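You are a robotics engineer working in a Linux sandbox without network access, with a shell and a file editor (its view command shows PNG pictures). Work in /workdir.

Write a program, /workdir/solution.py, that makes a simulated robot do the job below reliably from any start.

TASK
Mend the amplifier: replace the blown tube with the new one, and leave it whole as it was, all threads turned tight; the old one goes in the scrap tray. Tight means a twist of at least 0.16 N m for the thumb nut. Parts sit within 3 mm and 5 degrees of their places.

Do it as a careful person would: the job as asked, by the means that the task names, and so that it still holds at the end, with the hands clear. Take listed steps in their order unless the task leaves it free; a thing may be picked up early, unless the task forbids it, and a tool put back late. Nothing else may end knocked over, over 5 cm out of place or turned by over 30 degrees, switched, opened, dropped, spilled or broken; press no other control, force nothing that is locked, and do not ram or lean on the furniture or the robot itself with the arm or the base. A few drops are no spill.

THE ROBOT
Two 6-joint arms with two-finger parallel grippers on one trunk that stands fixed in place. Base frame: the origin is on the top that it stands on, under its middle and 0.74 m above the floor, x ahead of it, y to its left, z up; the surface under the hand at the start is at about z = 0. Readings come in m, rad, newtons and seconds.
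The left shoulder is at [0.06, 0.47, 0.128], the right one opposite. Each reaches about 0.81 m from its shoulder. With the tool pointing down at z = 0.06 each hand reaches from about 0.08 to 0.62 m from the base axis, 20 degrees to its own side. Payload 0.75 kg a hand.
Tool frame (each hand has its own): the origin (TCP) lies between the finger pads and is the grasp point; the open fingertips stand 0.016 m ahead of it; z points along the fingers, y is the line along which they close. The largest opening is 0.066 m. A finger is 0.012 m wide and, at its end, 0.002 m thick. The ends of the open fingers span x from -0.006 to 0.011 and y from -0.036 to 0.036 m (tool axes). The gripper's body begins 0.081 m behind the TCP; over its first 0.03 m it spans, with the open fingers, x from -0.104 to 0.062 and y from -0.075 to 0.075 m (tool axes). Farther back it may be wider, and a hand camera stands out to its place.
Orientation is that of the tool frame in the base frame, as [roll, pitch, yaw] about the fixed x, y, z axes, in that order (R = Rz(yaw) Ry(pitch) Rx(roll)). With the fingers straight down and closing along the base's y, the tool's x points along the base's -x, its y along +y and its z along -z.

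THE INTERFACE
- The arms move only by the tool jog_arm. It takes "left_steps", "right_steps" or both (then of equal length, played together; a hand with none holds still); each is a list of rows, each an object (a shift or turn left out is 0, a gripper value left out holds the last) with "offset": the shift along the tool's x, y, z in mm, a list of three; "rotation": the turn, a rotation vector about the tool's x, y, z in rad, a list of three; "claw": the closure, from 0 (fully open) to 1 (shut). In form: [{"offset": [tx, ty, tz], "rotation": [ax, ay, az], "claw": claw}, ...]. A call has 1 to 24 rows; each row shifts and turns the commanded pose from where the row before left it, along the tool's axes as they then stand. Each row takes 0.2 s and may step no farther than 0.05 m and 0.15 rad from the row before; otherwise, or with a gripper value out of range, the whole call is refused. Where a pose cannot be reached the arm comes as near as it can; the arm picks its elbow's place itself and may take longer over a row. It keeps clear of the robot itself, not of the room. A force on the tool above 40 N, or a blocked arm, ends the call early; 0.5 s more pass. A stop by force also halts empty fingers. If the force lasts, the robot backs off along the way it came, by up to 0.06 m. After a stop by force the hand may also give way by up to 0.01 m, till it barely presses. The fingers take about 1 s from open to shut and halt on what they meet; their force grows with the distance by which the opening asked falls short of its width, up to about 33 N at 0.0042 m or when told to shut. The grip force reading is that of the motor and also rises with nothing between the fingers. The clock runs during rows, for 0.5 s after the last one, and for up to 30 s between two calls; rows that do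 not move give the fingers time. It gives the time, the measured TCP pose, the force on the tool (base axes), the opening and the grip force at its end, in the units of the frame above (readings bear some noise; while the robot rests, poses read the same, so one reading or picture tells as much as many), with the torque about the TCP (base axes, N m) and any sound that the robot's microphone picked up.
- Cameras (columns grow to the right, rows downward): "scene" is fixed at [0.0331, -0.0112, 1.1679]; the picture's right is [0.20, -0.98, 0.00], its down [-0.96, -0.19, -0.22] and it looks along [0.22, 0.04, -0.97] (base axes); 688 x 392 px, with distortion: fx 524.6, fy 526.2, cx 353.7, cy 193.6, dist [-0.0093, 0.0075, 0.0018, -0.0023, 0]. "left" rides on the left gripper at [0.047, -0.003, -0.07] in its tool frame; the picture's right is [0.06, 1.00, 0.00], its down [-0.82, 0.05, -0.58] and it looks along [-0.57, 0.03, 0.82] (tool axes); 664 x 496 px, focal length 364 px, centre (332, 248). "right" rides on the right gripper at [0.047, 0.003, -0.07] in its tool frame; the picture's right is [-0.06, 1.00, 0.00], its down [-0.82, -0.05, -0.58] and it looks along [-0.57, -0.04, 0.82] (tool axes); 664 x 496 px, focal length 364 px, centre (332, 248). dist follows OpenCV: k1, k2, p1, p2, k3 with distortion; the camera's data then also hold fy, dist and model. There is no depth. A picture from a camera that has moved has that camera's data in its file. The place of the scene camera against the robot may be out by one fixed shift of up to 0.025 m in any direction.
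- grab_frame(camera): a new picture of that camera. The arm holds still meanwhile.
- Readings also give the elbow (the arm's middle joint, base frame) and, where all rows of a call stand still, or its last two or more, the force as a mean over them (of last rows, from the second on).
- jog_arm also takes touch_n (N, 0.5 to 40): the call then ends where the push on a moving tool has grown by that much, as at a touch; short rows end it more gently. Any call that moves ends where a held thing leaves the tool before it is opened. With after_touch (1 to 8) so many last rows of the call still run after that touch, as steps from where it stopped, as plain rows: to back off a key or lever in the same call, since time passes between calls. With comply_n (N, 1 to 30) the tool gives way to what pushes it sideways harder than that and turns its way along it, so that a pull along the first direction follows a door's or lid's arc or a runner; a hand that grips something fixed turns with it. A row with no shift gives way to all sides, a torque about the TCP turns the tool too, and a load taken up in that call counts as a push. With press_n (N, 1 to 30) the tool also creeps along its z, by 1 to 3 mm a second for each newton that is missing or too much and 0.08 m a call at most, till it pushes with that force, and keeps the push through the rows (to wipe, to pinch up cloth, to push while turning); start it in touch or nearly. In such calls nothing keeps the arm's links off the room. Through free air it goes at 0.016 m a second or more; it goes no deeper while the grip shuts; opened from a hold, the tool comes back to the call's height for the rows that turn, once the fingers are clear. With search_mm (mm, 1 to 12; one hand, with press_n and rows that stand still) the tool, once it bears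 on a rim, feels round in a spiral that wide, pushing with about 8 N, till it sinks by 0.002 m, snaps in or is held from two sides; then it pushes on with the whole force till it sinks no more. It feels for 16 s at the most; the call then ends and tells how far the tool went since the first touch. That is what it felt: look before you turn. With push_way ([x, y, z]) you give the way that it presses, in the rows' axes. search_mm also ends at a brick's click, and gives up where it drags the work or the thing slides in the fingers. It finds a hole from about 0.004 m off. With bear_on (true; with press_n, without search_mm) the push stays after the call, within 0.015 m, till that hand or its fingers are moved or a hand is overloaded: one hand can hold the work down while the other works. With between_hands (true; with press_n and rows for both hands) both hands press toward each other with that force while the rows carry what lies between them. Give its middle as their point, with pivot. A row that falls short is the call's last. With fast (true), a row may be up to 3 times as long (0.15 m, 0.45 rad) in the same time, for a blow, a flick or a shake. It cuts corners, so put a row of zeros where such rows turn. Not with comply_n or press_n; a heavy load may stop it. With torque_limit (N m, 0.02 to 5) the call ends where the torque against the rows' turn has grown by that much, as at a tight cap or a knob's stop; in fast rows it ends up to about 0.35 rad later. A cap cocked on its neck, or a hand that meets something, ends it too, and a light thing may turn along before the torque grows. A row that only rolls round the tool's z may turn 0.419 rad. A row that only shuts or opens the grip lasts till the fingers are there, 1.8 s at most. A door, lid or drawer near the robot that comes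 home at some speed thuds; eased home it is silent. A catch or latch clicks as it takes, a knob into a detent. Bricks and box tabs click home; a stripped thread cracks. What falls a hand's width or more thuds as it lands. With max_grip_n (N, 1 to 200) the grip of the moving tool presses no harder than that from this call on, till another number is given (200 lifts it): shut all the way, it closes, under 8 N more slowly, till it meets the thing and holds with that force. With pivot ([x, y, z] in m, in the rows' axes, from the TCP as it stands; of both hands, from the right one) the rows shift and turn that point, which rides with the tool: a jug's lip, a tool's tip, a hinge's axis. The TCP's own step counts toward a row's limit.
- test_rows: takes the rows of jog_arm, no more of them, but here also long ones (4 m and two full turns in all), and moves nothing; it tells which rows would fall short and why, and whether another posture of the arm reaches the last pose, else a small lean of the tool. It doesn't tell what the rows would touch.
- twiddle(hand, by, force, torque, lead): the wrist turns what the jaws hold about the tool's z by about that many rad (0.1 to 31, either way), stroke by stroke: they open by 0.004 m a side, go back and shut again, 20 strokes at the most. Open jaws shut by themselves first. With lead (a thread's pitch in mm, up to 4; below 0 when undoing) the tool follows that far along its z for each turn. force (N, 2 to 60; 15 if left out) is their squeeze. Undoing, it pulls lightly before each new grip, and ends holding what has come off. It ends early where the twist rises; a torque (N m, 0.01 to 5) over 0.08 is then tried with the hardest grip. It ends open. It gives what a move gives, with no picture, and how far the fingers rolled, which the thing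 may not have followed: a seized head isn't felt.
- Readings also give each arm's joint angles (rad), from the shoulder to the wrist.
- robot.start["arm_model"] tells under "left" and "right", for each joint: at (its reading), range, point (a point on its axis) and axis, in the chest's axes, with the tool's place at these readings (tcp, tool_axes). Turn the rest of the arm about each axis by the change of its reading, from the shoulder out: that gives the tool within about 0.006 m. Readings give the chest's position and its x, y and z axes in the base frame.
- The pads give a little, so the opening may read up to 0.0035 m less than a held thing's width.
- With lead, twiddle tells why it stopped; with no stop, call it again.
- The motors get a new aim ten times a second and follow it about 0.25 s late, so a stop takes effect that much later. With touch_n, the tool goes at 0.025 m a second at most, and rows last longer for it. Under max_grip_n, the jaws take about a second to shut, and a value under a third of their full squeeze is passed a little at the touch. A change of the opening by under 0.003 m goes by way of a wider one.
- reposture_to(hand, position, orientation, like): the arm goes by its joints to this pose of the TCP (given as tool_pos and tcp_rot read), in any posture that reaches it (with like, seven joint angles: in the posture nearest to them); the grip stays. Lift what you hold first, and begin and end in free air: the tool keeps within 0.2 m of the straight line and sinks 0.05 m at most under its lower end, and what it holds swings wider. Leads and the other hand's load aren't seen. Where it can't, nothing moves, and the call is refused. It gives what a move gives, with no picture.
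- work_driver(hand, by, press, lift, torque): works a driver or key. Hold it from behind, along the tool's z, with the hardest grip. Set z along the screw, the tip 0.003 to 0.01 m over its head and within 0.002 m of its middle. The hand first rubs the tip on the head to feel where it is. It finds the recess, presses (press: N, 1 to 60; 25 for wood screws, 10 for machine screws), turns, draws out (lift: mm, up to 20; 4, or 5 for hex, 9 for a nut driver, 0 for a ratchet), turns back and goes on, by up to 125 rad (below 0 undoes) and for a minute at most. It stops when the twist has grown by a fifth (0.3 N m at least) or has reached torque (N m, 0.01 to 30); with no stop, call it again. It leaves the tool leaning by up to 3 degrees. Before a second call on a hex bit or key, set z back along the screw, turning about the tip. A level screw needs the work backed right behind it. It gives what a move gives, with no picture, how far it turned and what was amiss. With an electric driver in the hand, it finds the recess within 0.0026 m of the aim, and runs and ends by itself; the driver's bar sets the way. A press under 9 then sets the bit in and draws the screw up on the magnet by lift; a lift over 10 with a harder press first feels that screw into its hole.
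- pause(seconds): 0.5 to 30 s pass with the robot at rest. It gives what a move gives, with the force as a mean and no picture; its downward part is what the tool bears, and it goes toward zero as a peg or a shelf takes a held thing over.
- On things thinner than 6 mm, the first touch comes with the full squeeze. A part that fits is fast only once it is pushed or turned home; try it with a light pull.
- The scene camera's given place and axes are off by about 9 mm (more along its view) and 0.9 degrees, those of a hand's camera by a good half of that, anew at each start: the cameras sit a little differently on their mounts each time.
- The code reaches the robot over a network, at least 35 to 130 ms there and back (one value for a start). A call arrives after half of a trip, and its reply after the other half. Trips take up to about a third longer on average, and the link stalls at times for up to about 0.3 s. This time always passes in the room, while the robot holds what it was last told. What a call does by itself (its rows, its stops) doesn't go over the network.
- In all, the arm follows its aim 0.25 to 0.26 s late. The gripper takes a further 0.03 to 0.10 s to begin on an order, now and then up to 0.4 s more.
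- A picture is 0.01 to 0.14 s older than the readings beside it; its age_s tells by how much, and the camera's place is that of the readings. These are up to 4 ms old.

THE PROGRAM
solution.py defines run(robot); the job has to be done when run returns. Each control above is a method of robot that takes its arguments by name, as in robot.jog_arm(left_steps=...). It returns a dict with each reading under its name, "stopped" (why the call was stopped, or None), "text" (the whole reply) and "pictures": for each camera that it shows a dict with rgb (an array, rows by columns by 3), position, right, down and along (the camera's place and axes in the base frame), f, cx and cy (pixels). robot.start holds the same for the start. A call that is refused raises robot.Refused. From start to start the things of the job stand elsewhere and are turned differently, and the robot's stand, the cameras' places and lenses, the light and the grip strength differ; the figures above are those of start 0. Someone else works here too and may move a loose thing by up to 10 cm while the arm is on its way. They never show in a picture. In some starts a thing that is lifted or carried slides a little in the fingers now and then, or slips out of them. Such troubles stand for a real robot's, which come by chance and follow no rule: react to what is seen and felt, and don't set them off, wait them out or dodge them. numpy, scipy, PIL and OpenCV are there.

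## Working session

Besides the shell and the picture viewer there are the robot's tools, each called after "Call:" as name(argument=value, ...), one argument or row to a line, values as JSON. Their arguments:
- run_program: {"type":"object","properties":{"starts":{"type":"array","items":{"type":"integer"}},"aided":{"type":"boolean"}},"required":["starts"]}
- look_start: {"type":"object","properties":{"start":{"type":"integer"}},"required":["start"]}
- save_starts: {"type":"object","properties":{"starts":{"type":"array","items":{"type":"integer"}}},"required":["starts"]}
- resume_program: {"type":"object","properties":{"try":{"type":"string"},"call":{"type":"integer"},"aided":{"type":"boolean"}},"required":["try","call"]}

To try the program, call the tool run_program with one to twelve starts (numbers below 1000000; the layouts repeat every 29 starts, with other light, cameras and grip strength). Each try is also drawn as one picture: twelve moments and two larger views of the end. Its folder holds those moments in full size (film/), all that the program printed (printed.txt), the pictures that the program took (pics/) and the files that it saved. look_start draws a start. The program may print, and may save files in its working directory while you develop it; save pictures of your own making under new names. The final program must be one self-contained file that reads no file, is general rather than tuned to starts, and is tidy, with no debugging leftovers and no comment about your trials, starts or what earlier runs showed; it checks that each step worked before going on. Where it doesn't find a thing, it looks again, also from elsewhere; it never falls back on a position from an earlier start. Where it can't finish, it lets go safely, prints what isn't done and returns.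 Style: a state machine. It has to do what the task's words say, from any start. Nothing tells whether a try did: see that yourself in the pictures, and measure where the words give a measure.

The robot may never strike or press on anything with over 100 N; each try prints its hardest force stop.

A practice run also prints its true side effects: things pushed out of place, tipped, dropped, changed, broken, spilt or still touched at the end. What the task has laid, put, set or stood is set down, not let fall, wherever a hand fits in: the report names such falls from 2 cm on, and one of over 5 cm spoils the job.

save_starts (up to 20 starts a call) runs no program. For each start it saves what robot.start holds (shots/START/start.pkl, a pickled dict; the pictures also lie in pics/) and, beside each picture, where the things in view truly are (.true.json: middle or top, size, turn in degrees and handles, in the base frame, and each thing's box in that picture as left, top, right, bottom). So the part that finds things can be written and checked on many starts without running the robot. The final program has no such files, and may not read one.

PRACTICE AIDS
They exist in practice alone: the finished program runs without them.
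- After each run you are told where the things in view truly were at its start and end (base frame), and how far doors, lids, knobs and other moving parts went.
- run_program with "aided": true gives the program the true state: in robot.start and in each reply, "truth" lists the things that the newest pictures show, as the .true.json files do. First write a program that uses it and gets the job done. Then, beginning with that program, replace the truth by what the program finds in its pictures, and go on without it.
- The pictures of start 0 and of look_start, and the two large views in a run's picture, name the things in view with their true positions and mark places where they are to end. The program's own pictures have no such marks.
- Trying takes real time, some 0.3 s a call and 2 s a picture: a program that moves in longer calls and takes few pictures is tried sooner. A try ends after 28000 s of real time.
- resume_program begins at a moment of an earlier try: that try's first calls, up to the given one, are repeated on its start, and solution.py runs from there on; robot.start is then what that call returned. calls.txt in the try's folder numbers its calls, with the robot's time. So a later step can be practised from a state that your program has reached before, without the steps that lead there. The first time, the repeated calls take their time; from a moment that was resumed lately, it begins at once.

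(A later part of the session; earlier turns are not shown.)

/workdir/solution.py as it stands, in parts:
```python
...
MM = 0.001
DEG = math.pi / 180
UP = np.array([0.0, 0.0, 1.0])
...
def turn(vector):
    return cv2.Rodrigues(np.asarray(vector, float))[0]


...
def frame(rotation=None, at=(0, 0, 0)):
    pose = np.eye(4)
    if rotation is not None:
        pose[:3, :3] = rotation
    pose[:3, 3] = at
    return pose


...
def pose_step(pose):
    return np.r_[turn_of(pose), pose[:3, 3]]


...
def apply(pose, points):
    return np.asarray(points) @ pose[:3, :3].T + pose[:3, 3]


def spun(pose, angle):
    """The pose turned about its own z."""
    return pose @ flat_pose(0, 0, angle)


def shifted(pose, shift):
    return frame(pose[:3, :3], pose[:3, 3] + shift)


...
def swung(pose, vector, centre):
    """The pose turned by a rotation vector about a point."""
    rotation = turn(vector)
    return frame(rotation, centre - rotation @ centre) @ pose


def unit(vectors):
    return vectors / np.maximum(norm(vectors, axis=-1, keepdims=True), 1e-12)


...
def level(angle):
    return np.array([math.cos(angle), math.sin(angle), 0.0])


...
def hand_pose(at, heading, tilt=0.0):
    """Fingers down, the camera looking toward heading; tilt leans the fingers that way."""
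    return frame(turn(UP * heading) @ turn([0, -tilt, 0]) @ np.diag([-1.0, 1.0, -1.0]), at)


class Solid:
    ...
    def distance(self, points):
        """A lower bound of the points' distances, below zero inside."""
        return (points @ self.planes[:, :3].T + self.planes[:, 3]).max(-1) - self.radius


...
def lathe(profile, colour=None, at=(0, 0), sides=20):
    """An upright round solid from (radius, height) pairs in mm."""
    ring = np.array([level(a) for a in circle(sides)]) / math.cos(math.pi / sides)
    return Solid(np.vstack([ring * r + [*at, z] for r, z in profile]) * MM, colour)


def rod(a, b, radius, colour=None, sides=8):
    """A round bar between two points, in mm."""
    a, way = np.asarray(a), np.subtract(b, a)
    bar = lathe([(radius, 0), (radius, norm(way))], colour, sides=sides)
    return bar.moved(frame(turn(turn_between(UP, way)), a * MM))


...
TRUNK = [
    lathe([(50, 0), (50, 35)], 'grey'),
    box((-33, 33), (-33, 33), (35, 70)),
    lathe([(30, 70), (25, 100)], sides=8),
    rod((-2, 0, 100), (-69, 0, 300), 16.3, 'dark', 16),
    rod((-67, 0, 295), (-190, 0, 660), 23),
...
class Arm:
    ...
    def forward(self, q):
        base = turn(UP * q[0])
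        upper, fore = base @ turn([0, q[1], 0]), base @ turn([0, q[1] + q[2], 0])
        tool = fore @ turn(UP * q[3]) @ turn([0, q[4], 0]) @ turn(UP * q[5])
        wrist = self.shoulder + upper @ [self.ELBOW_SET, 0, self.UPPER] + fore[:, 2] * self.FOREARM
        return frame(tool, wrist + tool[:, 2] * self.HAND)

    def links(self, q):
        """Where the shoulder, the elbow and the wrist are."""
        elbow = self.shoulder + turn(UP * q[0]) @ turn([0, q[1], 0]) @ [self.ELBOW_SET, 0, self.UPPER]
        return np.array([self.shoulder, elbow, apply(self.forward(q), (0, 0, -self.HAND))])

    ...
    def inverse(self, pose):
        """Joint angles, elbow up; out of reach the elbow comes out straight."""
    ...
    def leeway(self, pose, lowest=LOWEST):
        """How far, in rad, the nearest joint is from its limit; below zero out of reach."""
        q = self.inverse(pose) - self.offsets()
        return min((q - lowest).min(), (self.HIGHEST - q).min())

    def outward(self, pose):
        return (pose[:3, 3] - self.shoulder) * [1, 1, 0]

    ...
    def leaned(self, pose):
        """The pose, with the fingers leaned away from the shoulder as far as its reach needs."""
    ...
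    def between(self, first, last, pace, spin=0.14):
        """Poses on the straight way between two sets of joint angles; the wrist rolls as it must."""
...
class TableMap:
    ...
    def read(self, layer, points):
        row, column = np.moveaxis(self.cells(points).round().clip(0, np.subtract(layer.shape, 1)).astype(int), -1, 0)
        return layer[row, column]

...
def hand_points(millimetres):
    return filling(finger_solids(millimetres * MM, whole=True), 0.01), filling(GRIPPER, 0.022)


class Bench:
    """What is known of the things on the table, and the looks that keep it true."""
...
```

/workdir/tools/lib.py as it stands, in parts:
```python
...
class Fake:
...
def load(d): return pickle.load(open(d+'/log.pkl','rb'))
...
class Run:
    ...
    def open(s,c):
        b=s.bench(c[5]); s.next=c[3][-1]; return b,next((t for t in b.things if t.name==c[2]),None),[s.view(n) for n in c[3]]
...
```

```bash
cd /workdir && cat tools/build; echo ------; cat exp/dev.py; echo ------; cat tools/mock.py; echo ------; cat tools/lib.py; echo -----; cat tools/ed.py; cat tools/states; cat tools/seg
```

```text
#!/usr/bin/env python3
# build [final] | build [RUN CALL] [-x 'python code'] : dev build
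import sys,glob,pickle,base64,py_compile
a=sys.argv[1:]; s=''.join(open(f).read() for f in sorted(glob.glob('/workdir/src/*.py')))
if a!=['final']:
    if '-x' in a: i=a.index('-x'); s+='\n'+a[i+1]+'\n'; a=a[:i]
    if a:
        S=[x for x in pickle.load(open(glob.glob(f'/workdir/runs/{a[0]}')[0]+'/dev.pkl','rb'))['snaps'] if x[0]==int(a[1])][0]; print(S[:2]); s+=f"SNAP='{base64.b64encode(S[2]).decode()}'\n"
    s+=open('/workdir/exp/dev.py').read()
open('/workdir/solution.py','w').write(s); py_compile.compile('/workdir/solution.py',doraise=True)
------

# ======== dev wrapper
import pickle, time, traceback, sys
LOG=[]; TXT=open('dev.txt','w'); NCALL=[0]
def f1(a,n=1): return '['+' '.join(f'{x:.{n}f}' for x in np.ravel(a))+']'
def say(*a): print(*a,file=TXT,flush=True)
def pstr(T):
    lean=turn_between(-UP,T[:3,2]); return f1(T[:3,3]/MM)+f1(lean[:2]/DEG)+' hd %.1f'%(bearing(-turn(-lean)@T[:3,0])/DEG)
def ostr(T):
    lean=turn_between(UP,T[:3,2]); return f1(T[:3,3]/MM)+f1(lean[:2]/DEG)+' yaw %.1f'%(bearing(turn(-lean)@T[:3,0])/DEG)
class Rec:
    def __init__(s,r): s._r=r; s.start=r.start; s.Refused=r.Refused; s.truth=r.start.get('truth'); LOG.append(('start',{},r.start))
    def __getattr__(s,n):
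        def f(**kw):
            o=getattr(s._r,n)(**kw); NCALL[0]+=1
            LOG.append((n,kw,o))
            if o.get('truth'): s.truth=o['truth']
            s.lastkw=(n,{k:(v if 'steps' not in k else len(v)) for k,v in kw.items()})
            return o
        return f
_note=Arm.note
def note(s,o):
    _note(s,o)
    if not hasattr(s,'aim'): return
    std=('time_s','left_','right_','chest','left joints','right joints','truth','stops so far')
    extra=[l for l in o['text'].split('\n') if not l.startswith(std)]
    n,kw=s.robot.lastkw
    say(f"#{NCALL[0]} t{o['time_s']:.0f} {s.side[0]} {n[:3]}",*[f'{k}={v}' if 'steps' not in k else v for k,v in kw.items()],'|',pstr(s.pose),'F'+f1(s.force,0),'Tz%.2f w%.1f'%(s.torque[2],s.width/MM),*extra)
Arm.note=note
_fit=Fit.__init__; NFIT=[0]
def fit_init(s,views,solids,camera,cov,*a,**kw):
    t=time.time(); _fit(s,views,solids,camera,cov,*a,**kw); NFIT[0]+=1; s.no=NFIT[0]
    who=[f.name for f in traceback.extract_stack()[-5:-1]]
    s.chi=norm(np.linalg.lstsq(s.root,s.x,rcond=1e-6)[0])
    if who[-1]=='update': say(f'#{NCALL[0]}   f{s.no} {who[-3]}/{who[-2]} {s.score:.2f} n{s.count} chi{s.chi:.1f}'); draw(s)
def draw(s):
    ims=[]
    for v in s.views[-2:]:
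        im=np.ascontiguousarray((255*(v.image[...,::-1].clip(0,255)/255)**0.7).astype(np.uint8)); c=s.camera(v,s.x)
        P,N,C=v.outline(c,s.solids,s.others,s.keep)
        cv2.drawContours(im,cv2.findContours(v.hidden.astype(np.uint8),cv2.RETR_LIST,cv2.CHAIN_APPROX_SIMPLE)[0],-1,(120,60,0),1)
        if len(P):
            px=v.pixels(apply(inv(c),P)); off,ok=v.find_edges(px,unit((N@c[:3,:3])[:,:2]),C,3)
            for u,g in zip(px,ok&(abs(off)<1.5)): cv2.circle(im,tuple(np.round(u).astype(int)),1,(255,255,0) if g else (255,0,255),-1)
        ims.append(cv2.copyMakeBorder(im,0,496-im.shape[0],0,0,cv2.BORDER_CONSTANT)[:,:664])
    cv2.imwrite(f'fit{s.no:03d}.jpg',np.hstack(ims),[cv2.IMWRITE_JPEG_QUALITY,85])
Fit.__init__=fit_init
_ft=fit_thing; FITS=[]
def fit_thing(*a,**k):
    f=_ft(*a,**k); FITS.append(f); return f
def versus(b,th):
    t=b.robot.truth; t=t['things'] if isinstance(t,dict) else t or []
    n={'cage':'tube cage'}.get(th.name,th.name.replace('left ','').replace('right ',''))
    for x in t:
        if x['name']=='tube amplifier': AMP0[:]=np.r_[np.subtract(x['centre'][:2],(.034,0)),0]
    c=apply(inv(b.amplifier),th.centre)
    m=[(norm(x['centre']-AMP0-c),'TRUE-est'+f1((x['centre']-AMP0-c)/MM)+' yaw %.0f tilt %.0f'%(x['yaw']+90,x['tilt'])) for x in t if x['name']==n]
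    return min(m)[1] if m else ''
AMP0=np.zeros(3)
def watch(name):
    old=getattr(Bench,name)
    def f(b,th,views,*a,**k):
        FITS.clear(); t=time.time(); before=None if th.local is None else th.local.copy(); CASES.append((NCALL[0],name,th.name,[v.no for v in views],k,dumps(b)))
        r=old(b,th,views,*a,**k)
        fit=(min(FITS,key=lambda f:norm(f.pose[:3,3]-th.pose[:3,3])) if r else max(FITS,key=lambda f:f.score)) if FITS else None
        if fit: draw(fit)
        d=pose_step(inv(before)@th.local) if r and before is not None else np.zeros(6)
        say(f'#{NCALL[0]}   {name} {th.name}:','ok' if r else 'FAIL',fit and f'f{fit.no} {fit.score:.2f}/{fit.merit:.2f} n{fit.count} of{len(FITS)}',ostr(inv(b.amplifier)@th.pose)+' d%.1fmm %.1fdeg'%(norm(d[3:])/MM,norm(d[:3])/DEG)+(' unmarked' if not getattr(th,'marked',1) else '')+' '+versus(b,th) if r else '',f'({time.time()-t:.1f}s)')
        return r
    setattr(Bench,name,f)
CASES=[]; watch('locate'); watch('gauge')
import io,base64,zlib
class _P(pickle.Pickler):
    def persistent_id(s,o):
        if isinstance(o,Rec): return 'robot'
        if isinstance(o,type) and globals().get(o.__name__) is o and o.__module__==__name__: return o.__name__
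        if isinstance(o,View): return 'none'
        if isinstance(o,np.ndarray) and o.shape==GRID.shape: return 'GRID'
        if isinstance(o,list):
            for n in ('NUT','CAGE','OLD_TUBE','NEW_TUBE','TRAY'):
                if o is globals()[n]: return n
GRID=TableMap().grid
def dumps(obj):
    b=io.BytesIO(); _P(b).dump(obj); return zlib.compress(b.getvalue())
def unsnap(robot):
    u=pickle.Unpickler(io.BytesIO(zlib.decompress(base64.b64decode(SNAP)))); u.persistent_load=lambda n:robot if n=='robot' else globals().get(n)
    NCALL[0],NFIT[0],AMP0[:],obj=u.load(); return obj
VIEWS=[]; SNAPS=[]
def record(name):
    old=getattr(Bench,name)
    def f(b,*a,**k):
        CASES.append((NCALL[0]+1,name,a[0].side if a else 'scene',[len(VIEWS)],k,dumps(b)))
        v=old(b,*a,**k); v.no=len(VIEWS); side=a[0].side if a else 'scene'
        VIEWS.append(dict(call=NCALL[0],log=len(LOG)-1,side=side,pose=v.pose,amp=b.amplifier,exact=v.exact,hid=zlib.compress(v.hidden.tobytes()))); return v
    setattr(Bench,name,f)
record('look'); record('overview')
def run(robot):
    robot=Rec(robot)
    try:
        job=unsnap(robot) if 'SNAP' in globals() else Job(robot)
        if 'PREP' in globals(): PREP(job)
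        while job.state:
            name=job.state.__name__; n=len(job.troubles)
            if name!='choose':
                say(f'=== #{NCALL[0]} {name} {job.thing and job.thing.name}'); SNAPS.append((NCALL[0],name,dumps((NCALL[0],NFIT[0],AMP0,job))))
                if 'STOP' in globals() and STOP(job): break
            job.step()
            for t in job.troubles[n:]: say('!!! TROUBLE',t)
    except BaseException: say('!!! CRASH',traceback.format_exc()); print(traceback.format_exc()[-300:])
    finally:
        for n,kw,o in LOG:
            for p in (o.get('pictures') or {}).values():
                if p['rgb'].ndim==3: p['rgb']=cv2.imencode('.jpg',p['rgb'],[cv2.IMWRITE_JPEG_QUALITY,96,cv2.IMWRITE_JPEG_SAMPLING_FACTOR,cv2.IMWRITE_JPEG_SAMPLING_FACTOR_444])[1].ravel()
        pickle.dump(LOG,open('log.pkl','wb')); pickle.dump(dict(views=VIEWS,snaps=SNAPS,cases=CASES),open('dev.pkl','wb'))
------
exec(open('/workdir/tools/lib.py').read())
import time,types,traceback
class R(Fake):
    class Refused(Exception): pass
    n=0
    def grab_frame(s,camera): return s.start
def play(s,rows,may_stop=False,**o):
    job.robot.n+=1
    for r in rows:
        assert norm(r.get('offset',0))<50.01 and norm(r.get('rotation',0))<(.15 if 'offset' in r else .419),r
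        if 'claw' in r: s.width=job.thing.WIDTH if r['claw']==1 else (1-r['claw'])*.066
    assert len(rows)<=24 or not o
    s.joints=s.aim.copy(); s.torque=np.array([0,0,.3*(getattr(job.thing,'turns',0)>5.5)]); s.force=np.zeros(3)
    lee=min((s.joints-s.LOWEST).min(),(s.HIGHEST-s.joints).min())
    if lee<-.05: out.append('LIMIT%.2f in %s'%(lee,job.state.__name__))
Arm.play=play; Lag.lead=lambda s,w:np.zeros(6); Arm.see_fingers=lambda s,v:True; Arm.view_of=lambda s,p:None
def lower(s,pose,depth): s.move(raised(pose,-{'start_nut':.010,'fit_cage':.016,'plug_in':.016}.get(job.state.__name__,.007))); out.append('>'+s.side[0]+ps(s.pose)) if job.state.__name__ in('set_aside','scrap') and (V or 'nut' not in job.thing.name or s.pose[2,3]<.05) else 0
Arm.lower=lower
_g=Arm.grip
def grip(s): _g(s); out.append('<'+s.side[0]+ps(s.pose)) if V or job.thing.name=='new tube' else 0
Arm.grip=grip
Bench.look=lambda b,arm:types.SimpleNamespace(exact=True,pose=arm.pose@arm.mount())
_ov=Bench.overview
def ov(b,first=False):
    if first:
        _ov(b,True); b.new.pose=NEW; b.tray.pose=TR; v=_ov(b); b.new.local=b.tray.local=None
        err=np.subtract(T['tube cage']['centre'][:2],b.calibration.x[:2]); b.calibration.x[:3]=*T['tube cage']['centre'][:2],0
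        for n in('bare','ever_bare','paper'): setattr(b.table,n,np.roll(getattr(b.table,n),np.round(err/b.table.PITCH).astype(int),(0,1)))
        g=b.table.grid; a=g-b.amplifier[:3,3]
        b.table.bare|=(a[...,0]<.14)&(a[...,1]<.17)&(a[...,1]>-.46)&(g[...,0]>-.03)&(norm(g-[.06,-.47,0],axis=-1)>.12)
    return types.SimpleNamespace(exact=True)
Bench.overview=ov
def locate(b,th,views,anywhere=True):
    if th.local is None: th.pose=NEW if th is b.new else TR
    if th in b.nuts and th.near_seat(.004,.01): th.local=raised(th.seat,(6-th.turns)*MM)
    return True
Job.finish=lambda s:[s.pilot.stow(a) for a in s.bench.arms] and None
Bench.locate=locate; Bench.gauge=lambda *a:True
if '-w' in sys.argv:
    _t=Pilot.travel
    def tr(s,arm,goal):
        try: _t(s,arm,goal)
        except Trouble:
            print(arm.side); why(arm,arm.pose,arm.held,load=arm.held); why(arm,goal,arm.held,load=arm.held); print('other',ps(s.bench.other(arm).pose))
            room=s.bench.clearance(arm,arm.held,load=arm.held)
            for way in list(s.ways(arm,goal))[::2]:
                J=[arm.inverse(p) for p in (arm.pose,*way)]; P=[p for a,b in zip(J,J[1:]) for p in arm.between(a,b,.02)]
                w=min(P,key=room); print('%.0f lee %.2f'%(room(w)/MM,min(arm.leeway(p,arm.PASSABLE) for p in P)),end=' '); why(arm,w,arm.held,load=arm.held)
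            raise
    Pilot.travel=tr
V='-v' in sys.argv; rng=np.random.default_rng(int(os.environ.get('SEED',0)))
for s in [int(a) for a in sys.argv[1:] if a[0]!='-'] or range(29):
    d=pickle.load(open(f'shots/{s}/start.pkl','rb')); T={t['name']:t for t in json.load(open(f'shots/{s}/pics/000_scene.true.json'))['things']}
    n=T['new tube']; rot=turn(UP*(n['yaw']+90)*DEG)
    if '-r' in sys.argv: rot=turn(UP*rng.uniform(0,7))
    if n['tilt']>5: rot=turn(level({4:90,8:0,18:20,27:15}[s]*DEG+math.pi/2+('-r' in sys.argv and s!=8)*rng.uniform(0,7))*n['tilt']*DEG)@rot
    NEW=frame(rot,n['centre']-rot[:,2]*.043); TR=flat_pose(*T['scrap tray inside']['top'][:2],0)
    print0=print; job=Job(R(d)); out=[]; t=time.time(); slow=(0,'')
    while job.state:
        t1=time.time(); nm=job.state.__name__; k=len(job.troubles); job.step(); slow=max(slow,(round(time.time()-t1),nm))
        if job.troubles[k:]: out.append('!!'+nm+':'+job.troubles[-1]); break
    print(s,*out,'calls',job.robot.n,'%.0fs'%(time.time()-t),slow)
if 'X' in os.environ: exec(os.environ['X'])
------
import glob,pickle,sys
exec(''.join(open(f).read() for f in sorted(glob.glob('/workdir/src/*.py'))))
np.set_printoptions(precision=1,suppress=True,linewidth=200)
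class Fake:
    def __init__(s,start): s.start=start
def load(d): return pickle.load(open(d+'/log.pkl','rb'))
import os,json
import io,zlib
GRID=TableMap().grid
class Run:
    def __init__(s,g):
        s.d=glob.glob(f'/workdir/runs/{g}')[0] if '/' not in g else g; s.log=load(s.d); s.__dict__.update(pickle.load(open(s.d+'/dev.pkl','rb'))); s.name=s.d.split('/')[-1]
    def bench(s,blob):
        u=pickle.Unpickler(io.BytesIO(zlib.decompress(blob))); u.persistent_load=lambda n:s if n=='robot' else globals().get(n); return u.load()
    def picture(s,no):
        m=s.views[no]; p=dict(s.log[m['log']][2]['pictures'][m['side']]); p['rgb']=cv2.imdecode(p['rgb'],1); return p
    def view(s,no):
        m=s.views[no]; v=View(s.picture(no)); v.pose,v.exact,v.no=m['pose'],m['exact'],no; v.hidden=np.frombuffer(zlib.decompress(m['hid']),np.uint8).reshape(v.hidden.shape).copy(); return v
    def grab_frame(s,camera): return dict(pictures={camera:s.picture(s.next)})
    def case(s,call,kinds=('locate','gauge'),k=0):
        c=[c for c in s.cases if c[0]==call and c[1] in kinds][k]; return s.open(c)
    def open(s,c):
        b=s.bench(c[5]); s.next=c[3][-1]; return b,next((t for t in b.things if t.name==c[2]),None),[s.view(n) for n in c[3]]
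    def truth(s,no,b,th):
        """(centre in amp frame, entry)"""
        amp=None
        for n,kw,o in s.log[:s.views[no]['log']+1]:
            t=o.get('truth') or []; t=t['things'] if isinstance(t,dict) else t
            for x in t:
                if x['name']=='tube amplifier': amp=np.r_[np.subtract(x['centre'][:2],(.034,0)),0]
        n={'cage':'tube cage'}.get(th.name,th.name.replace('left ','').replace('right ',''))
        m=[(x['centre']-amp,x) for x in t if x['name']==n and amp is not None]
        return min(m,key=lambda e:norm(e[0]-apply(inv(b.amplifier),th.centre)) if th.local is not None else 0) if m else (None,None)
def overlay(v,solids,pose,others=(),im=None):
    if im is None: im=np.ascontiguousarray((255*(v.image[...,::-1].clip(0,255)/255)**0.7).astype(np.uint8))
    camera=inv(pose)@v.pose; P,N,C=v.outline(camera,solids,placed(others,inv(pose)))
    if len(P):
        px=v.pixels(apply(inv(camera),P)); off,ok=v.find_edges(px,unit((N@camera[:3,:3])[:,:2]),C,3)
        for u,g in zip(px,ok&(abs(off)<1.5)): cv2.circle(im,tuple(np.round(u).astype(int)),1,(255,255,0) if g else (255,0,255),-1)
    return cv2.copyMakeBorder(im,0,496-im.shape[0],0,0,cv2.BORDER_CONSTANT)[:,:664]
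def save(ims,cols,sc=1,name='a'):
    ims=[cv2.resize(i,None,fx=sc,fy=sc,interpolation=cv2.INTER_AREA if sc<1 else cv2.INTER_CUBIC) for i in ims]
    while len(ims)%cols: ims.append(ims[0]*0)
    cv2.imwrite(f'/workdir/view/{name}.png',np.vstack([np.hstack(ims[i:i+cols]) for i in range(0,len(ims),cols)]))
def crop(v,c,M,mid,r,n=300):
    u=v.pixels(apply(inv(c),mid)); k=n/2/(r*v.focal/norm(apply(inv(c),mid)))
    im=cv2.warpAffine((255*(v.image[...,::-1].clip(0,255)/255)**0.7).astype(np.uint8),np.array([[k,0,n/2-u[0]*k],[0,k,n/2-u[1]*k]]),(n,n),flags=cv2.INTER_CUBIC)
    P,N,C=v.outline(c,M)
    if len(P):
        px=v.pixels(apply(inv(c),P)); off,ok=v.find_edges(px,unit((N@c[:3,:3])[:,:2]),C,3)
        for q,g in zip(px,ok&(abs(off)<1.5)): cv2.circle(im,tuple(np.round((q-u)*k+n/2).astype(int)),1,(255,255,0) if g else (255,0,255),-1)
    return im

def ps(T): l,h=split(T,-UP); return '%s t%.0f h%.0f'%((T[:3,3]/MM).round().astype(int).tolist(),norm(l)/DEG,h/DEG)
def why(arm,pose,without=None,width=None,load=None,B=None):
    b=B or job.bench; S=b.solids(without); f,body=hand_points(round((width or arm.width)/MM)); o=[]
    for n,P in (('fing',apply(pose,f)),('body',apply(pose,body)),('load',apply(pose@load.local,load.points) if load else None),('fore',np.linspace(*arm.links(arm.inverse(pose))[1:],6))):
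        if P is not None:
            d,k=min((x.distance(P).min(),k) for k,x in enumerate(S)); o.append('%s z%.0f leaf%.0f %.0f@%s'%(n,P[:,2].min()/MM,np.maximum(b.table.read(b.table.leaflet_room(),P),P[:,2]-.27).min()/MM,d/MM,(S[k].middle/MM).round()))
    print(ps(pose),'q',np.round(arm.inverse(pose),2).tolist(),*o,sep=' | ')

def tmap(b):
    t=b.table; m=np.zeros((*t.bare.shape,3),np.uint8); m[t.ever_bare]=(0,70,0); m[t.bare]=(0,170,0); m[t.leaflet_room()<1e-4]=(255,255,255); m[t.cover(b.solids())]+=np.uint8((0,0,150))
    return m[::-1,::-1]
-----
def sub(p,*pairs):
    p='/workdir/src/'+[f for f in __import__('os').listdir('/workdir/src') if f.startswith(p)][0] if '/' not in p else p
    s=open(p).read()
    for a,b in zip(pairs[::2],pairs[1::2]):
        assert a in s,(p,a)
        s=s.replace(a,b)
    open(p,'w').write(s)
def cut(p,a,b,new):
    p='/workdir/src/'+[f for f in __import__('os').listdir('/workdir/src') if f.startswith(p)][0] if '/' not in p else p
    s=open(p).read(); i=s.index(a); j=s.index(b,i) if b else len(s); open(p,'w').write(s[:i]+new+s[j:])
#!/usr/bin/env python3
import sys,glob,re
for d in sorted(glob.glob('/workdir/runs/'+sys.argv[1]),key=lambda d:int(d.split('start')[-1])):
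    o=[];T=open(d+'/dev.txt').read()
    for l in T.split('\n'):
        if l.startswith('==='):
            p=l.split(); s=p[2].replace('_nut','')+'.'+p[3][0]
            if o and o[-1].split('+')[0].endswith(':'+s): o[-1]+='+'
            else: o.append(p[1][1:]+':'+s)
        if l.startswith('!!!'): o.append('!!('+l[12:][-45:]+')')
        if 'FAIL' in l: o.append('FAIL'+l.split()[0])
    al=[float(x) for x in re.findall(r'look/align ([\d.]+)',T)]
    print(d.split('start')[-1],'|',*o,'| align<.7:',[a for a in al if a<.7])
#!/bin/bash
# seg RUNglob FROM TO : dev log between call numbers
/workdir/tools/show $(ls -d /workdir/runs/$1) | awk -v a=$2 -v b=$3 '{ if (match($0,/#[0-9]+/)) n=substr($0,RSTART+1,RLENGTH-1)+0; if (n>=a && n<=b) print }' | sed 's/ thumb nut/ nut/' | cut -c1-${W:-200}
```

```bash
cd /workdir && cp -r src old/src_v3 && python3 -c "
import cv2,numpy as np
ims=[cv2.resize(cv2.imread(f'shots/{s}/pics/000_scene.png')[90:350,130:520],None,fx=2,fy=2,interpolation=cv2.INTER_CUBIC) for s in (4,8,18,27)]
cv2.imwrite('view/a.png',np.vstack([np.hstack(ims[:2]),np.hstack(ims[2:])]))
import json
for s in (4,8,18,27):
    for t in json.load(open(f'shots/{s}/pics/000_scene.true.json'))['things']:
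        if t['name'] in('new tube',) or s==4: print(s,{k:v for k,v in t.items() if k!='box'})
"
```

```text
4 {'name': 'tube cage', 'centre': [0.247, -0.08, 0.123], 'size': [0.28, 0.058, 0.131], 'yaw': -90.0, 'tilt': 0, 'foot_top_z': [0.058, 0.189], 'handles': [[0.247, -0.08, 0.182]]}
4 {'name': 'rectifier tube', 'centre': [0.247, -0.136, 0.102], 'size': [0.032, 0.032, 0.086], 'yaw': -90.0, 'tilt': 0, 'foot_top_z': [0.059, 0.145]}
4 {'name': 'new tube', 'centre': [0.091, 0.033, 0.016], 'size': [0.032, 0.032, 0.086], 'yaw': -6.0, 'tilt': 92, 'foot_top_z': [-0.007, 0.038]}
4 {'name': 'thumb nut', 'centre': [0.247, 0.046, 0.068], 'size': [0.025, 0.025, 0.015], 'yaw': -90.0, 'tilt': 0, 'foot_top_z': [0.06, 0.075]}
4 {'name': 'thumb nut', 'centre': [0.247, -0.206, 0.068], 'size': [0.025, 0.025, 0.015], 'yaw': -90.0, 'tilt': 0, 'foot_top_z': [0.06, 0.075]}
4 {'name': 'blown tube', 'centre': [0.247, -0.08, 0.102], 'size': [0.032, 0.032, 0.086], 'yaw': -90.0, 'tilt': 0, 'foot_top_z': [0.059, 0.145]}
4 {'name': 'scrap tray inside', 'top': [0.342, 0.155, 0.004], 'size': [0.08, 0.13], 'yaw': -90.0}
4 {'name': 'tube amplifier', 'centre': [0.281, -0.08, 0.062], 'size': [0.3, 0.173, 0.124], 'yaw': -90.0, 'tilt': 0, 'foot_top_z': [0.0, 0.124]}
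4 {'name': 'scrap tray', 'centre': [0.342, 0.155, 0.016], 'size': [0.09, 0.14, 0.032], 'yaw': -90.0, 'tilt': 0, 'foot_top_z': [0.0, 0.032]}
4 {'name': 'tube rest', 'centre': [0.11, 0.133, 0.01], 'size': [0.07, 0.06, 0.02], 'yaw': -96.0, 'tilt': 0, 'foot_top_z': [0.0, 0.02]}
4 {'name': 'amplifier leaflet', 'centre': [0.53, -0.051, 0.133], 'size': [0.42, 0.193, 0.265], 'yaw': -88.0, 'tilt': 0, 'foot_top_z': [0.0, 0.265]}
8 {'name': 'new tube', 'centre': [0.178, 0.004, 0.039], 'size': [0.032, 0.032, 0.086], 'yaw': -54.0, 'tilt': 33, 'foot_top_z': [-0.01, 0.087]}
18 {'name': 'new tube', 'centre': [0.096, 0.257, 0.015], 'size': [0.032, 0.032, 0.086], 'yaw': 176.0, 'tilt': 92, 'foot_top_z': [-0.008, 0.039]}
27 {'name': 'new tube', 'centre': [0.112, 0.212, 0.016], 'size': [0.032, 0.032, 0.086], 'yaw': 154.0, 'tilt': 92, 'foot_top_z': [-0.004, 0.036]}
```

View /workdir/view/a.png

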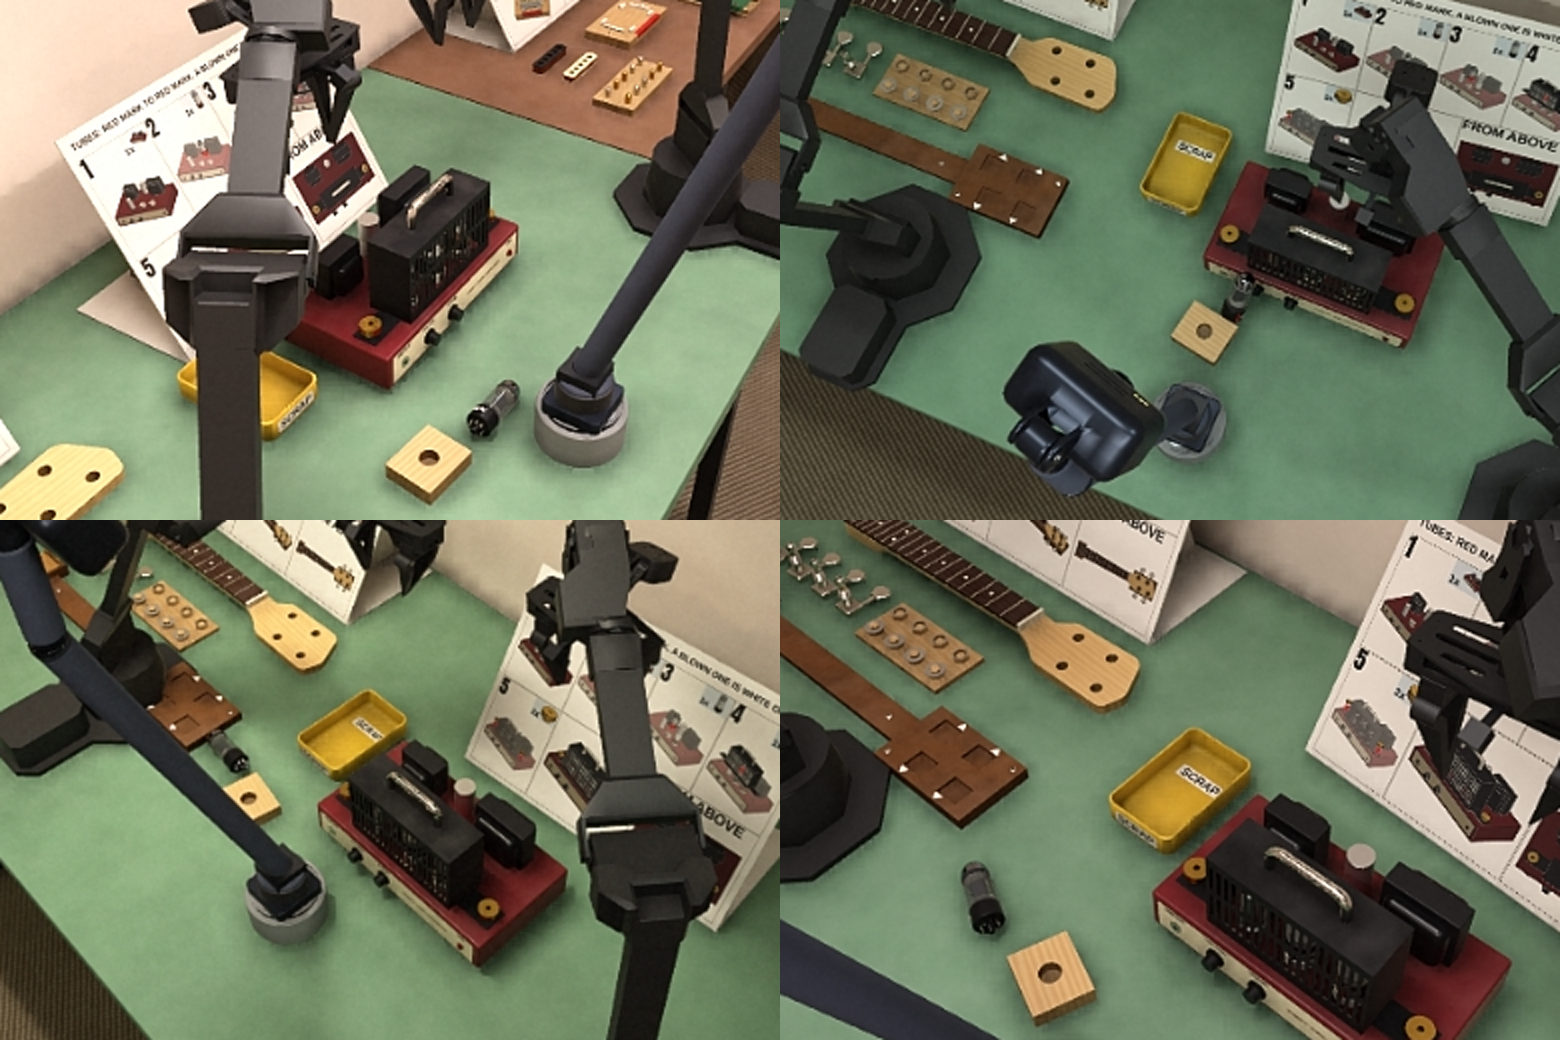

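```bash
cd /workdir && python3 -c "
import json
for s in range(29):
    T={t['name']:t for t in json.load(open(f'shots/{s}/pics/000_scene.true.json'))['things']}
    n=T.get('new tube'); r=T.get('tube rest'); print(s,n and n['centre'],r and r['centre'][:2],end=' | ')
"; echo; grep -h -m2 "out of reach" runs/021_start10/dev.txt runs/021_start18/dev.txt | cut -c1-700; W=170 tools/seg 021_start10 175 200 | head -30
```

```text
0 [0.092, 0.037, 0.043] None | 1 [0.081, 0.067, 0.043] None | 2 [0.111, 0.224, 0.043] None | 3 [0.069, -0.143, 0.043] None | 4 [0.091, 0.033, 0.016] [0.11, 0.133] | 5 [0.031, -0.108, 0.043] None | 6 [0.115, 0.267, 0.043] [0.197, 0.145] | 7 [0.299, 0.203, 0.043] None | 8 [0.178, 0.004, 0.039] [0.122, 0.031] | 9 [0.137, 0.238, 0.043] None | 10 [0.021, 0.188, 0.043] None | 11 [0.082, -0.095, 0.043] None | 12 [0.01, 0.151, 0.043] None | 13 [0.119, 0.187, 0.043] None | 14 [0.137, -0.112, 0.043] None | 15 [0.136, 0.22, 0.043] [0.197, 0.145] | 16 [0.132, 0.146, 0.043] None | 17 [0.197, 0.253, 0.043] [0.097, 0.145] | 18 [0.096, 0.257, 0.015] [0.064, 0.165] | 19 [0.101, -0.024, 0.043] None | 20 [0.087, -0.024, 0.043] None | 21 [0.212, 0.268, 0.043] None | 22 [0.095, 0.251, 0.043] None | 23 [0.122, 0.033, 0.043] None | 24 [0.06, 0.226, 0.043] [0.097, 0.145] | 25 [0.097, 0.175, 0.043] None | 26 [0.287, 0.162, 0.043] None | 27 [0.112, 0.212, 0.016] None | 28 [0.039, 0.163, 0.043] None | 
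#204 t440 r jog 5 | [11.3 100.0 73.9][-0.2 0.4] hd 166.6 F[-1 8 -0] Tz-0.01 w45.6 right hand out of reach, approached as far as the arm can: row 3 (row 3: the arm would meet the robot's body; short by 0.007 m and 0.0 rad)
#205 t441 r jog 4 | [11.3 99.9 73.0][-0.2 0.4] hd 166.6 F[-1 10 0] Tz-0.01 w45.6 right hand out of reach, approached as far as the arm can: row 1 (row 1: the arm would meet the robot's body; short by 0.006 m and 0.0 rad)
#177 t409 l jog 24 | [99.0 272.0 73.7][-32.5 3.2] hd 78.5 F[2 -2 0] Tz-0.05 w66.0 left hand out of reach, approached as far as the arm can: row 23 (row 23: the arm would meet the robot's body; short by 0.001 m and 0.122 rad)
#181 t412 l jog 5 | [97.8 272.3 73.4][-32.3 3.1] hd 78.3 F[1 0 0] Tz-0.04 w46.0 left hand out of reach, approached as far as the arm can: row 1 (row 1: the arm would meet the robot's body; short by 0.007 m and 0.017 rad)
#175 t392 l 1 | [15.8 185.6 128.7][-0.5 0.1] hd -135.2 F[0 0 -1] Tz-0.01 w45.9
#176   f85 look/align 0.40 n4 chi0.4
#176   locate new tube: ok f86 0.69/0.47 n52 of1 [-127.6 265.8 0.2][0.1 0.3] yaw -133.8 d1.3mm 1.1deg TRUE-est[1.4 2.3 -1.2] yaw 227 tilt 0
#177 t394 l 5 | [16.7 186.3 107.8][0.4 0.1] hd -133.7 F[0 0 1] Tz0.01 w45.9
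#178 t396 l 6 | [17.3 186.1 66.0][-0.1 0.2] hd -134.5 F[-0 -2 -0] Tz-0.02 w45.9
#179 t398 l 2 g=200 | [17.3 186.3 66.0][-0.0 0.2] hd -134.4 F[1 -0 0] Tz0.02 w27.6
#180 t400 l 9 | [16.7 186.2 83.8][0.2 0.3] hd -134.1 F[-0 0 -3] Tz-0.03 w27.6
#181 t402 l 4 | [15.9 187.2 93.5][0.3 0.2] hd -134.1 F[-1 -1 -1] Tz0.02 w27.6
#182   f87 look/align 0.00 n0 chi0.0
#182   gauge new tube: ok f88 0.90/0.68 n76 of1 [-129.7 266.5 28.8][0.2 1.2] yaw -134.2 d1.4mm 1.1deg TRUE-est[1.8 1.6 -1.8] yaw 227 tilt 1
=== #182 set_aside new tube
#183   f89 overview/align 0.82 n53 chi0.1
#184 t405 l 8 | [8.5 98.7 89.3][-0.4 -0.7] hd -179.3 F[-0 1 -1] Tz0.00 w27.6
#185 t406 l 4 | [8.9 99.6 70.9][-0.6 -0.8] hd -179.6 F[0 -0 -0] Tz0.01 w27.6
#186   f90 look/align 0.00 n0 chi0.0
#186   gauge new tube: ok f91 0.75/0.54 n64 of1 [-134.7 177.6 6.5][-0.1 0.3] yaw -179.1 d0.4mm 0.7deg TRUE-est[-0.6 2.3 -1.5] yaw 182 tilt 1
#187 t408 l 4 | [8.6 99.9 69.7][-0.7 -1.1] hd 179.8 F[1 1 0] Tz0.01 w27.6
#188 t410 l 4 | [8.8 101.1 66.4][-0.4 -1.2] hd 179.8 F[0 1 -0] Tz0.03 w27.6
#189 t411 l 4 | [8.4 98.9 65.7][-1.0 -1.1] hd 179.8 F[-0 -0 2] Tz-0.02 w27.6
#190 t412 l 4 | [8.0 98.6 65.7][-1.1 -0.9] hd 179.7 F[0 1 6] Tz0.00 w27.6
#191 t413 l 1 | [8.1 99.0 65.7][-1.0 -1.0] hd 179.7 F[-0 0 0] Tz-0.05 w27.6
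#192 t414 l 1 | [8.1 99.0 65.7][-1.0 -1.0] hd 179.5 F[-0 1 -2] Tz0.01 w45.6
#193 t417 l 7 | [7.9 98.2 115.6][-1.0 -0.9] hd 179.3 F[-1 -5 -0] Tz-0.01 w45.6
#194   f92 look/align 0.00 n0 chi0.0
#194   locate new tube: ok f93 0.81/0.40 n60 of1 [-134.6 176.8 1.6][-0.2 0.3] yaw -179.4 d0.8mm 0.6deg TRUE-est[0.4 2.1 -2.6] yaw 181 tilt 0
=== #194 pick new tube
#195 t422 l 24 | [214.5 465.7 282.1][-0.9 -1.6] hd -0.8 F[-1 -1 -3] Tz0.02 w45.6
#196 t423 l 1 | [215.3 466.3 282.6][-0.9 -1.6] hd -0.6 F[-2 -0 -2] Tz0.05 w45.6
#197 t428 r 4 | [189.5 -445.3 302.8][1.1 -1.7] hd -0.3 F[-0 -1 -1] Tz0.04 w35.7
#198 t433 r 24 | [41.8 100.6 146.3][4.2 -0.6] hd 165.2 F[0 0 -0] Tz-0.03 w35.7
```

```bash
cd /workdir
cat > exp/probe.py <<'E'

import pickle
def run(robot):
    b=Bench(robot); rng=np.random.default_rng(1); out=[]
    f,body=hand_points(66); P=np.vstack([f,body])
    def rows(arm,poses):
        J=[arm.joints]+[arm.inverse(p) for p in poses]
        way=[arm.forward(J[0])]+[p for a,c in zip(J,J[1:]) for p in arm.between(a,c,1,0.9)[1:]]
        return [dict(offset=(s[3:]/MM).tolist(),rotation=s[:3].tolist()) for s in (pose_step(inv(a)@c) for a,c in zip(way,way[1:]))]
    def test(kind,poses,**kw):
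        try: t=robot.test_rows(**kw)['text']
        except robot.Refused as e: t='REF '+str(e)
        out.append((kind,poses,max(map(len,kw.values())),t))
    n=0
    while n<260:
        arm=b.arms[n%2]
        p=swung(hand_pose((rng.uniform(0,.17),rng.uniform(-.17,.17),rng.uniform(.02,.2)),rng.uniform(-3.14,3.14)),np.zeros(3),np.zeros(3))
        p=swung(p,level(rng.uniform(0,7))*rng.uniform(0,.4),p[:3,3])
        d=min(s.distance(apply(p,P)).min() for s in TRUNK); via=shifted(p,unit(p[:3,3]*[1,1,0])*.06)
        if not(0<d<.04) or arm.leeway(p)<.05 or arm.leeway(via)<0: continue
        mid=arm.leaned(frame(p[:3,:3],(.25,arm.shoulder[1]*.4,.2)))
        test('mast',(arm.side,p),**{arm.side+'_steps':rows(arm,[mid,via,p])}); n+=1
    n=0; arm=b.left
    while n<160:
        p=hand_pose(arm.shoulder*[1,1,0]+level(rng.uniform(-1.6,0))*rng.uniform(.14,.3)+UP*rng.uniform(.02,.2),rng.uniform(-3.14,3.14))
        p=swung(p,level(rng.uniform(0,7))*rng.uniform(0,.6),p[:3,3]); via=shifted(p,unit(arm.outward(p))*.08)
        if arm.leeway(p)<.05 or arm.leeway(via)<0: continue
        s,e,w=arm.links(arm.inverse(p))/MM
        d=min(x.distance(apply(p,P)).min() for x in (lathe([(110,0),(50,150)],None,s[:2],8),rod(s,e,55)))
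        if not(-.025<d<.03): continue
        test('own',(arm.side,p),left_steps=rows(arm,[via,p])); n+=1
    n=0
    while n<100:
        T=spun(frame(turn([rng.uniform(.5,1.1),0,0]),(.26,0,.22)),rng.uniform(0,7))
        tilt=rng.choice([90,-90,105,-105,80,-80]); h=rng.uniform(-3.14,3.14)
        A=T@hand_pose((0,0,.021),0,tilt*DEG)@frame(None,(-.004,0,-.005)); B=T@hand_pose((0,0,.066),h)@frame(None,(-.002,0,0))
        A0,B0=(x@frame(None,(0,0,-.08)) for x in (A,B))
        if min(b.left.leeway(A),b.left.leeway(A0),b.right.leeway(B),b.right.leeway(B0))<.05: continue
        L,R=rows(b.left,[A0,A]),rows(b.right,[B0,B]); k=max(len(L),len(R))
        test('two',(tilt,h,A,B),left_steps=[{}]*(k-len(L))+L,right_steps=[{}]*(k-len(R))+R); n+=1
    pickle.dump(out,open('probe.pkl','wb'))
E
cat src/*.py exp/probe.py > solution.py && python3 - <<'E'
import pickle,os
exec(open('/workdir/solution.py').read())
class R:
    start=pickle.load(open('/workdir/shots/0/start.pkl','rb')); Refused=KeyError
    def test_rows(s,**k): assert max(map(len,k.values()))<25; return dict(text='')
os.chdir('/tmp'); run(R()); print('ok')
E
```

```text
ok
```

Call:
run_program(
  starts=[0],
  aided=true,
)

```text
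start 0: the program ran to its end; ended at 84 s after 520 calls; force stops 0; side effects: none; picture: runs/022_start0/film.png
truly, at the start (base frame, m): tube cage middle [0.297, -0.13, 0.123], turned -90.0 degrees; new tube middle [0.092, 0.037, 0.043], turned -19.0 degrees; thumb nut middle [0.297, -0.004, 0.068], turned -90.0 degrees; thumb nut middle [0.297, -0.256, 0.068], turned -90.0 degrees; scrap tray inside top [0.392, 0.105, 0.004], turned -90.0 degrees; tuner washer middle [0.338, 0.455, 0.016], turned 90.0 degrees; tuner washer middle [0.338, 0.495, 0.016], turned 90.0 degrees; tuner nut middle [0.376, 0.455, 0.012], turned 90.0 degrees; tuner nut middle [0.376, 0.495, 0.012], turned 90.0 degrees; tube amplifier middle [0.331, -0.13, 0.062], turned -90.0 degrees; peg board middle [0.357, 0.515, 0.01], turned -90.0 degrees; bass tuner middle [0.365, 0.637, 0.027], turned -90.0 degrees; bass neck middle [0.467, 0.516, 0.016], turned -90.0 degrees; bass tuner middle [0.365, 0.691, 0.027], turned -90.0 degrees; amplifier leaflet middle [0.624, -0.275, 0.133], turned -89.0 degrees; bass neck leaflet middle [0.641, 0.51, 0.133], turned -90.0 degrees
truly, at the end (base frame, m): tube cage middle [0.297, -0.13, 0.123], turned -90.0 degrees; new tube middle [0.092, 0.037, 0.043], turned -19.0 degrees; thumb nut middle [0.297, -0.004, 0.068], turned -90.0 degrees; thumb nut middle [0.297, -0.256, 0.068], turned -90.0 degrees; scrap tray inside top [0.392, 0.105, 0.004], turned -90.0 degrees; tuner washer middle [0.338, 0.455, 0.016], turned 90.0 degrees; tuner washer middle [0.338, 0.495, 0.016], turned 90.0 degrees; tuner nut middle [0.376, 0.455, 0.012], turned 90.0 degrees; tuner nut middle [0.376, 0.495, 0.012], turned 90.0 degrees; tube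 amplifier middle [0.331, -0.13, 0.062], turned -90.0 degrees; peg board middle [0.357, 0.515, 0.01], turned -90.0 degrees; bass tuner middle [0.365, 0.637, 0.027], turned -90.0 degrees; bass neck middle [0.467, 0.516, 0.016], turned -90.0 degrees; bass tuner middle [0.365, 0.691, 0.027], turned -90.0 degrees; amplifier leaflet middle [0.624, -0.275, 0.133], turned -89.0 degrees; bass neck leaflet middle [0.641, 0.51, 0.133], turned -90.0 degrees
```

```bash
cd /workdir && cat > tools/t24.py <<'E'
exec(open('/workdir/tools/lib.py').read())
import re
out=pickle.load(open('runs/022_start0/probe.pkl','rb')); b=Bench(Fake(pickle.load(open('shots/0/start.pkl','rb'))))
C=collections.Counter(re.sub(r'[\d.-]+','',t)[:260] for *_,t in out)
for t,n in C.most_common(5): print(n,t)
f,body=hand_points(66); P=np.vstack([f,body])
def bad(n,t): return bool(re.search(r'row %d\b'%n,t))
R=[]
for k,a,n,t in out:
    if k=='mast':
        D=np.array([s.distance(apply(a[1],P)) for s in TRUNK]); i,j=np.unravel_index(D.argmin(),D.shape); R.append((i,round(D.min()/MM),bad(n,t)))
for i in range(5): print('mast',i,'bad',sorted(d for k,d,x in R if k==i and x)[-12:],'ok',sorted(d for k,d,x in R if k==i and not x)[:8])
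R=[]
for k,a,n,t in out:
    if k=='own':
        s,e,w=b.left.links(b.left.inverse(a[1]))/MM
        R.append((bad(n,t),*[round(x.distance(apply(a[1],P)).min()/MM) for x in (lathe([(110,0),(50,150)],None,s[:2],8),rod(s,e,55))]))
print('own bad',sorted(r[1:] for r in R if r[0])); print('ok',sorted((r[1:] for r in R if not r[0]),key=min)[:12])
print([(int(a[0]),round(a[1],1),t[:200]) for k,a,n,t in out if k=='two' and bad(n,t)][:4],sum(bad(n,t) for k,a,n,t in out if k=='two'))
E
python3 tools/t24.py
```

```text
414 every row is in reach
47 left hand would fall short: row  (row : the arm would meet the robot's body; short by  m and  rad; no clear posture reaches the last pose from here; it does with the tool turned by [, , ] rad about the base axes)
19 left hand would fall short: row  (row : the arm would meet the robot's body; short by  m and  rad; no clear posture reaches the last pose from here)
18 left hand would fall short: row  (row : the arm would meet the robot's body; short by  m and  rad; another posture of the arm reaches the last pose)
10 left hand would fall short: row ,  (row : the arm would meet the robot's body; short by  m and  rad; another posture of the arm reaches the last pose)
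mast 0 bad [1, 1] ok [6, 11, 12, 13, 19, 23, 24, 30]
mast 1 bad [1] ok [1, 2, 3, 4, 6, 7, 8, 8]
mast 2 bad [] ok [0, 0, 1, 3, 4, 5, 6, 7]
mast 3 bad [0, 1, 1, 1, 1, 1, 1, 2, 3, 4, 10] ok [0, 1, 1, 1, 2, 2, 2, 2]
mast 4 bad [] ok [9, 10, 13, 14, 14, 16, 17, 18]
own bad [(-25, -20), (-22, -1), (-22, 18), (-19, -13), (-18, 13), (-17, 17), (-16, 12), (-15, 17), (-15, 18), (-13, -12), (-13, 9), (-12, 21), (-11, 4), (-10, 26), (-6, 4), (-4, 2), (-4, 7), (-2, 15), (-1, 2), (-1, 14), (-1, 21), (0, 9), (0, 9), (1, 12), (3, 6), (3, 9), (3, 14), (3, 23), (4, 27), (5, 12), (5, 49), (6, 37), (7, 7), (7, 13), (7, 23), (8, 15), (8, 20), (8, 36), (9, 22), (9, 35), (11, 22), (13, 23), (13, 25), (14, 13), (14, 18), (14, 26), (14, 60), (15, 15), (15, 15), (15, 24), (15, 25), (15, 25), (16, 35), (17, 26), (17, 29), (18, 24), (18, 24), (20, 20), (20, 24), (21, 34)]
ok [(-8, -16), (-15, 13), (-9, 16), (-7, -7), (-7, 4), (-6, 5), (2, -5), (-4, 8), (-3, 15), (0, 5), (0, 8), (2, 1)]
[] 0
```

```bash
cd /workdir && cat > tools/t25.py <<'E'
exec(open('/workdir/tools/lib.py').read())
import re
out=pickle.load(open('runs/022_start0/probe.pkl','rb')); b=Bench(Fake(pickle.load(open('shots/0/start.pkl','rb'))))
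f,body=hand_points(66); P=np.vstack([f,body])
def bad(n,t): return bool(re.search(r'row %d\b'%n,t))
R=[]
for k,a,n,t in out:
    if k=='two': continue
    arm=b.left if a[0]=='left' else b.right; q=arm.inverse(a[1]); s,e,w=arm.links(q)/MM
    S=TRUNK if k=='mast' else [lathe([(110,0),(50,150)],None,s[:2],8),rod(s,e,55)]
    D=np.array([x.distance(apply(a[1],P)) for x in S]); i,j=np.unravel_index(D.argmin(),D.shape)
    if k=='mast' and bad(n,t) and D.min()>.0025: print(k,i,round(D.min()/MM),(P[j]/MM).round(),q.round(1),re.findall('short by [^;]*',t)[-1])
    if k=='own': R.append((bad(n,t),D.min()/MM,*q,*D.min(1)/MM))
R=np.array(R)
import matplotlib; matplotlib.use('Agg'); import matplotlib.pyplot as pl
fig,ax=pl.subplots(1,3,figsize=(13,4))
for x,(i,j) in zip(ax,((1,4),(6,7),(8,9))): x.scatter(R[:,i],R[:,j],c=np.where(R[:,0],'r','g'),s=12)
pl.tight_layout(); pl.savefig('view/a.png',dpi=70)
E
python3 tools/t25.py
```

```text
mast 3 3 [-104.  -22. -101.] [-1.5  0.6  1.4  0.1  1.1  1.7] short by 0.009 m and 0.0 rad
mast 3 4 [-104.   -8. -116.] [ 1.6  0.3  2.  -0.   0.9 -0.7] short by 0.011 m and 0.0 rad
mast 3 10 [-40. -47. -86.] [-1.6  0.5  1.5 -0.2  1.5  0.7] short by 0.046 m and 0.0 radTraceback (most recent call last):
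  File "/workdir/tools/t25.py", line 15, in <module>
    import matplotlib; matplotlib.use('Agg'); import matplotlib.pyplot as pl
    ^^^^^^^^^^^^^^^^^
ModuleNotFoundError: No module named 'matplotlib'
```

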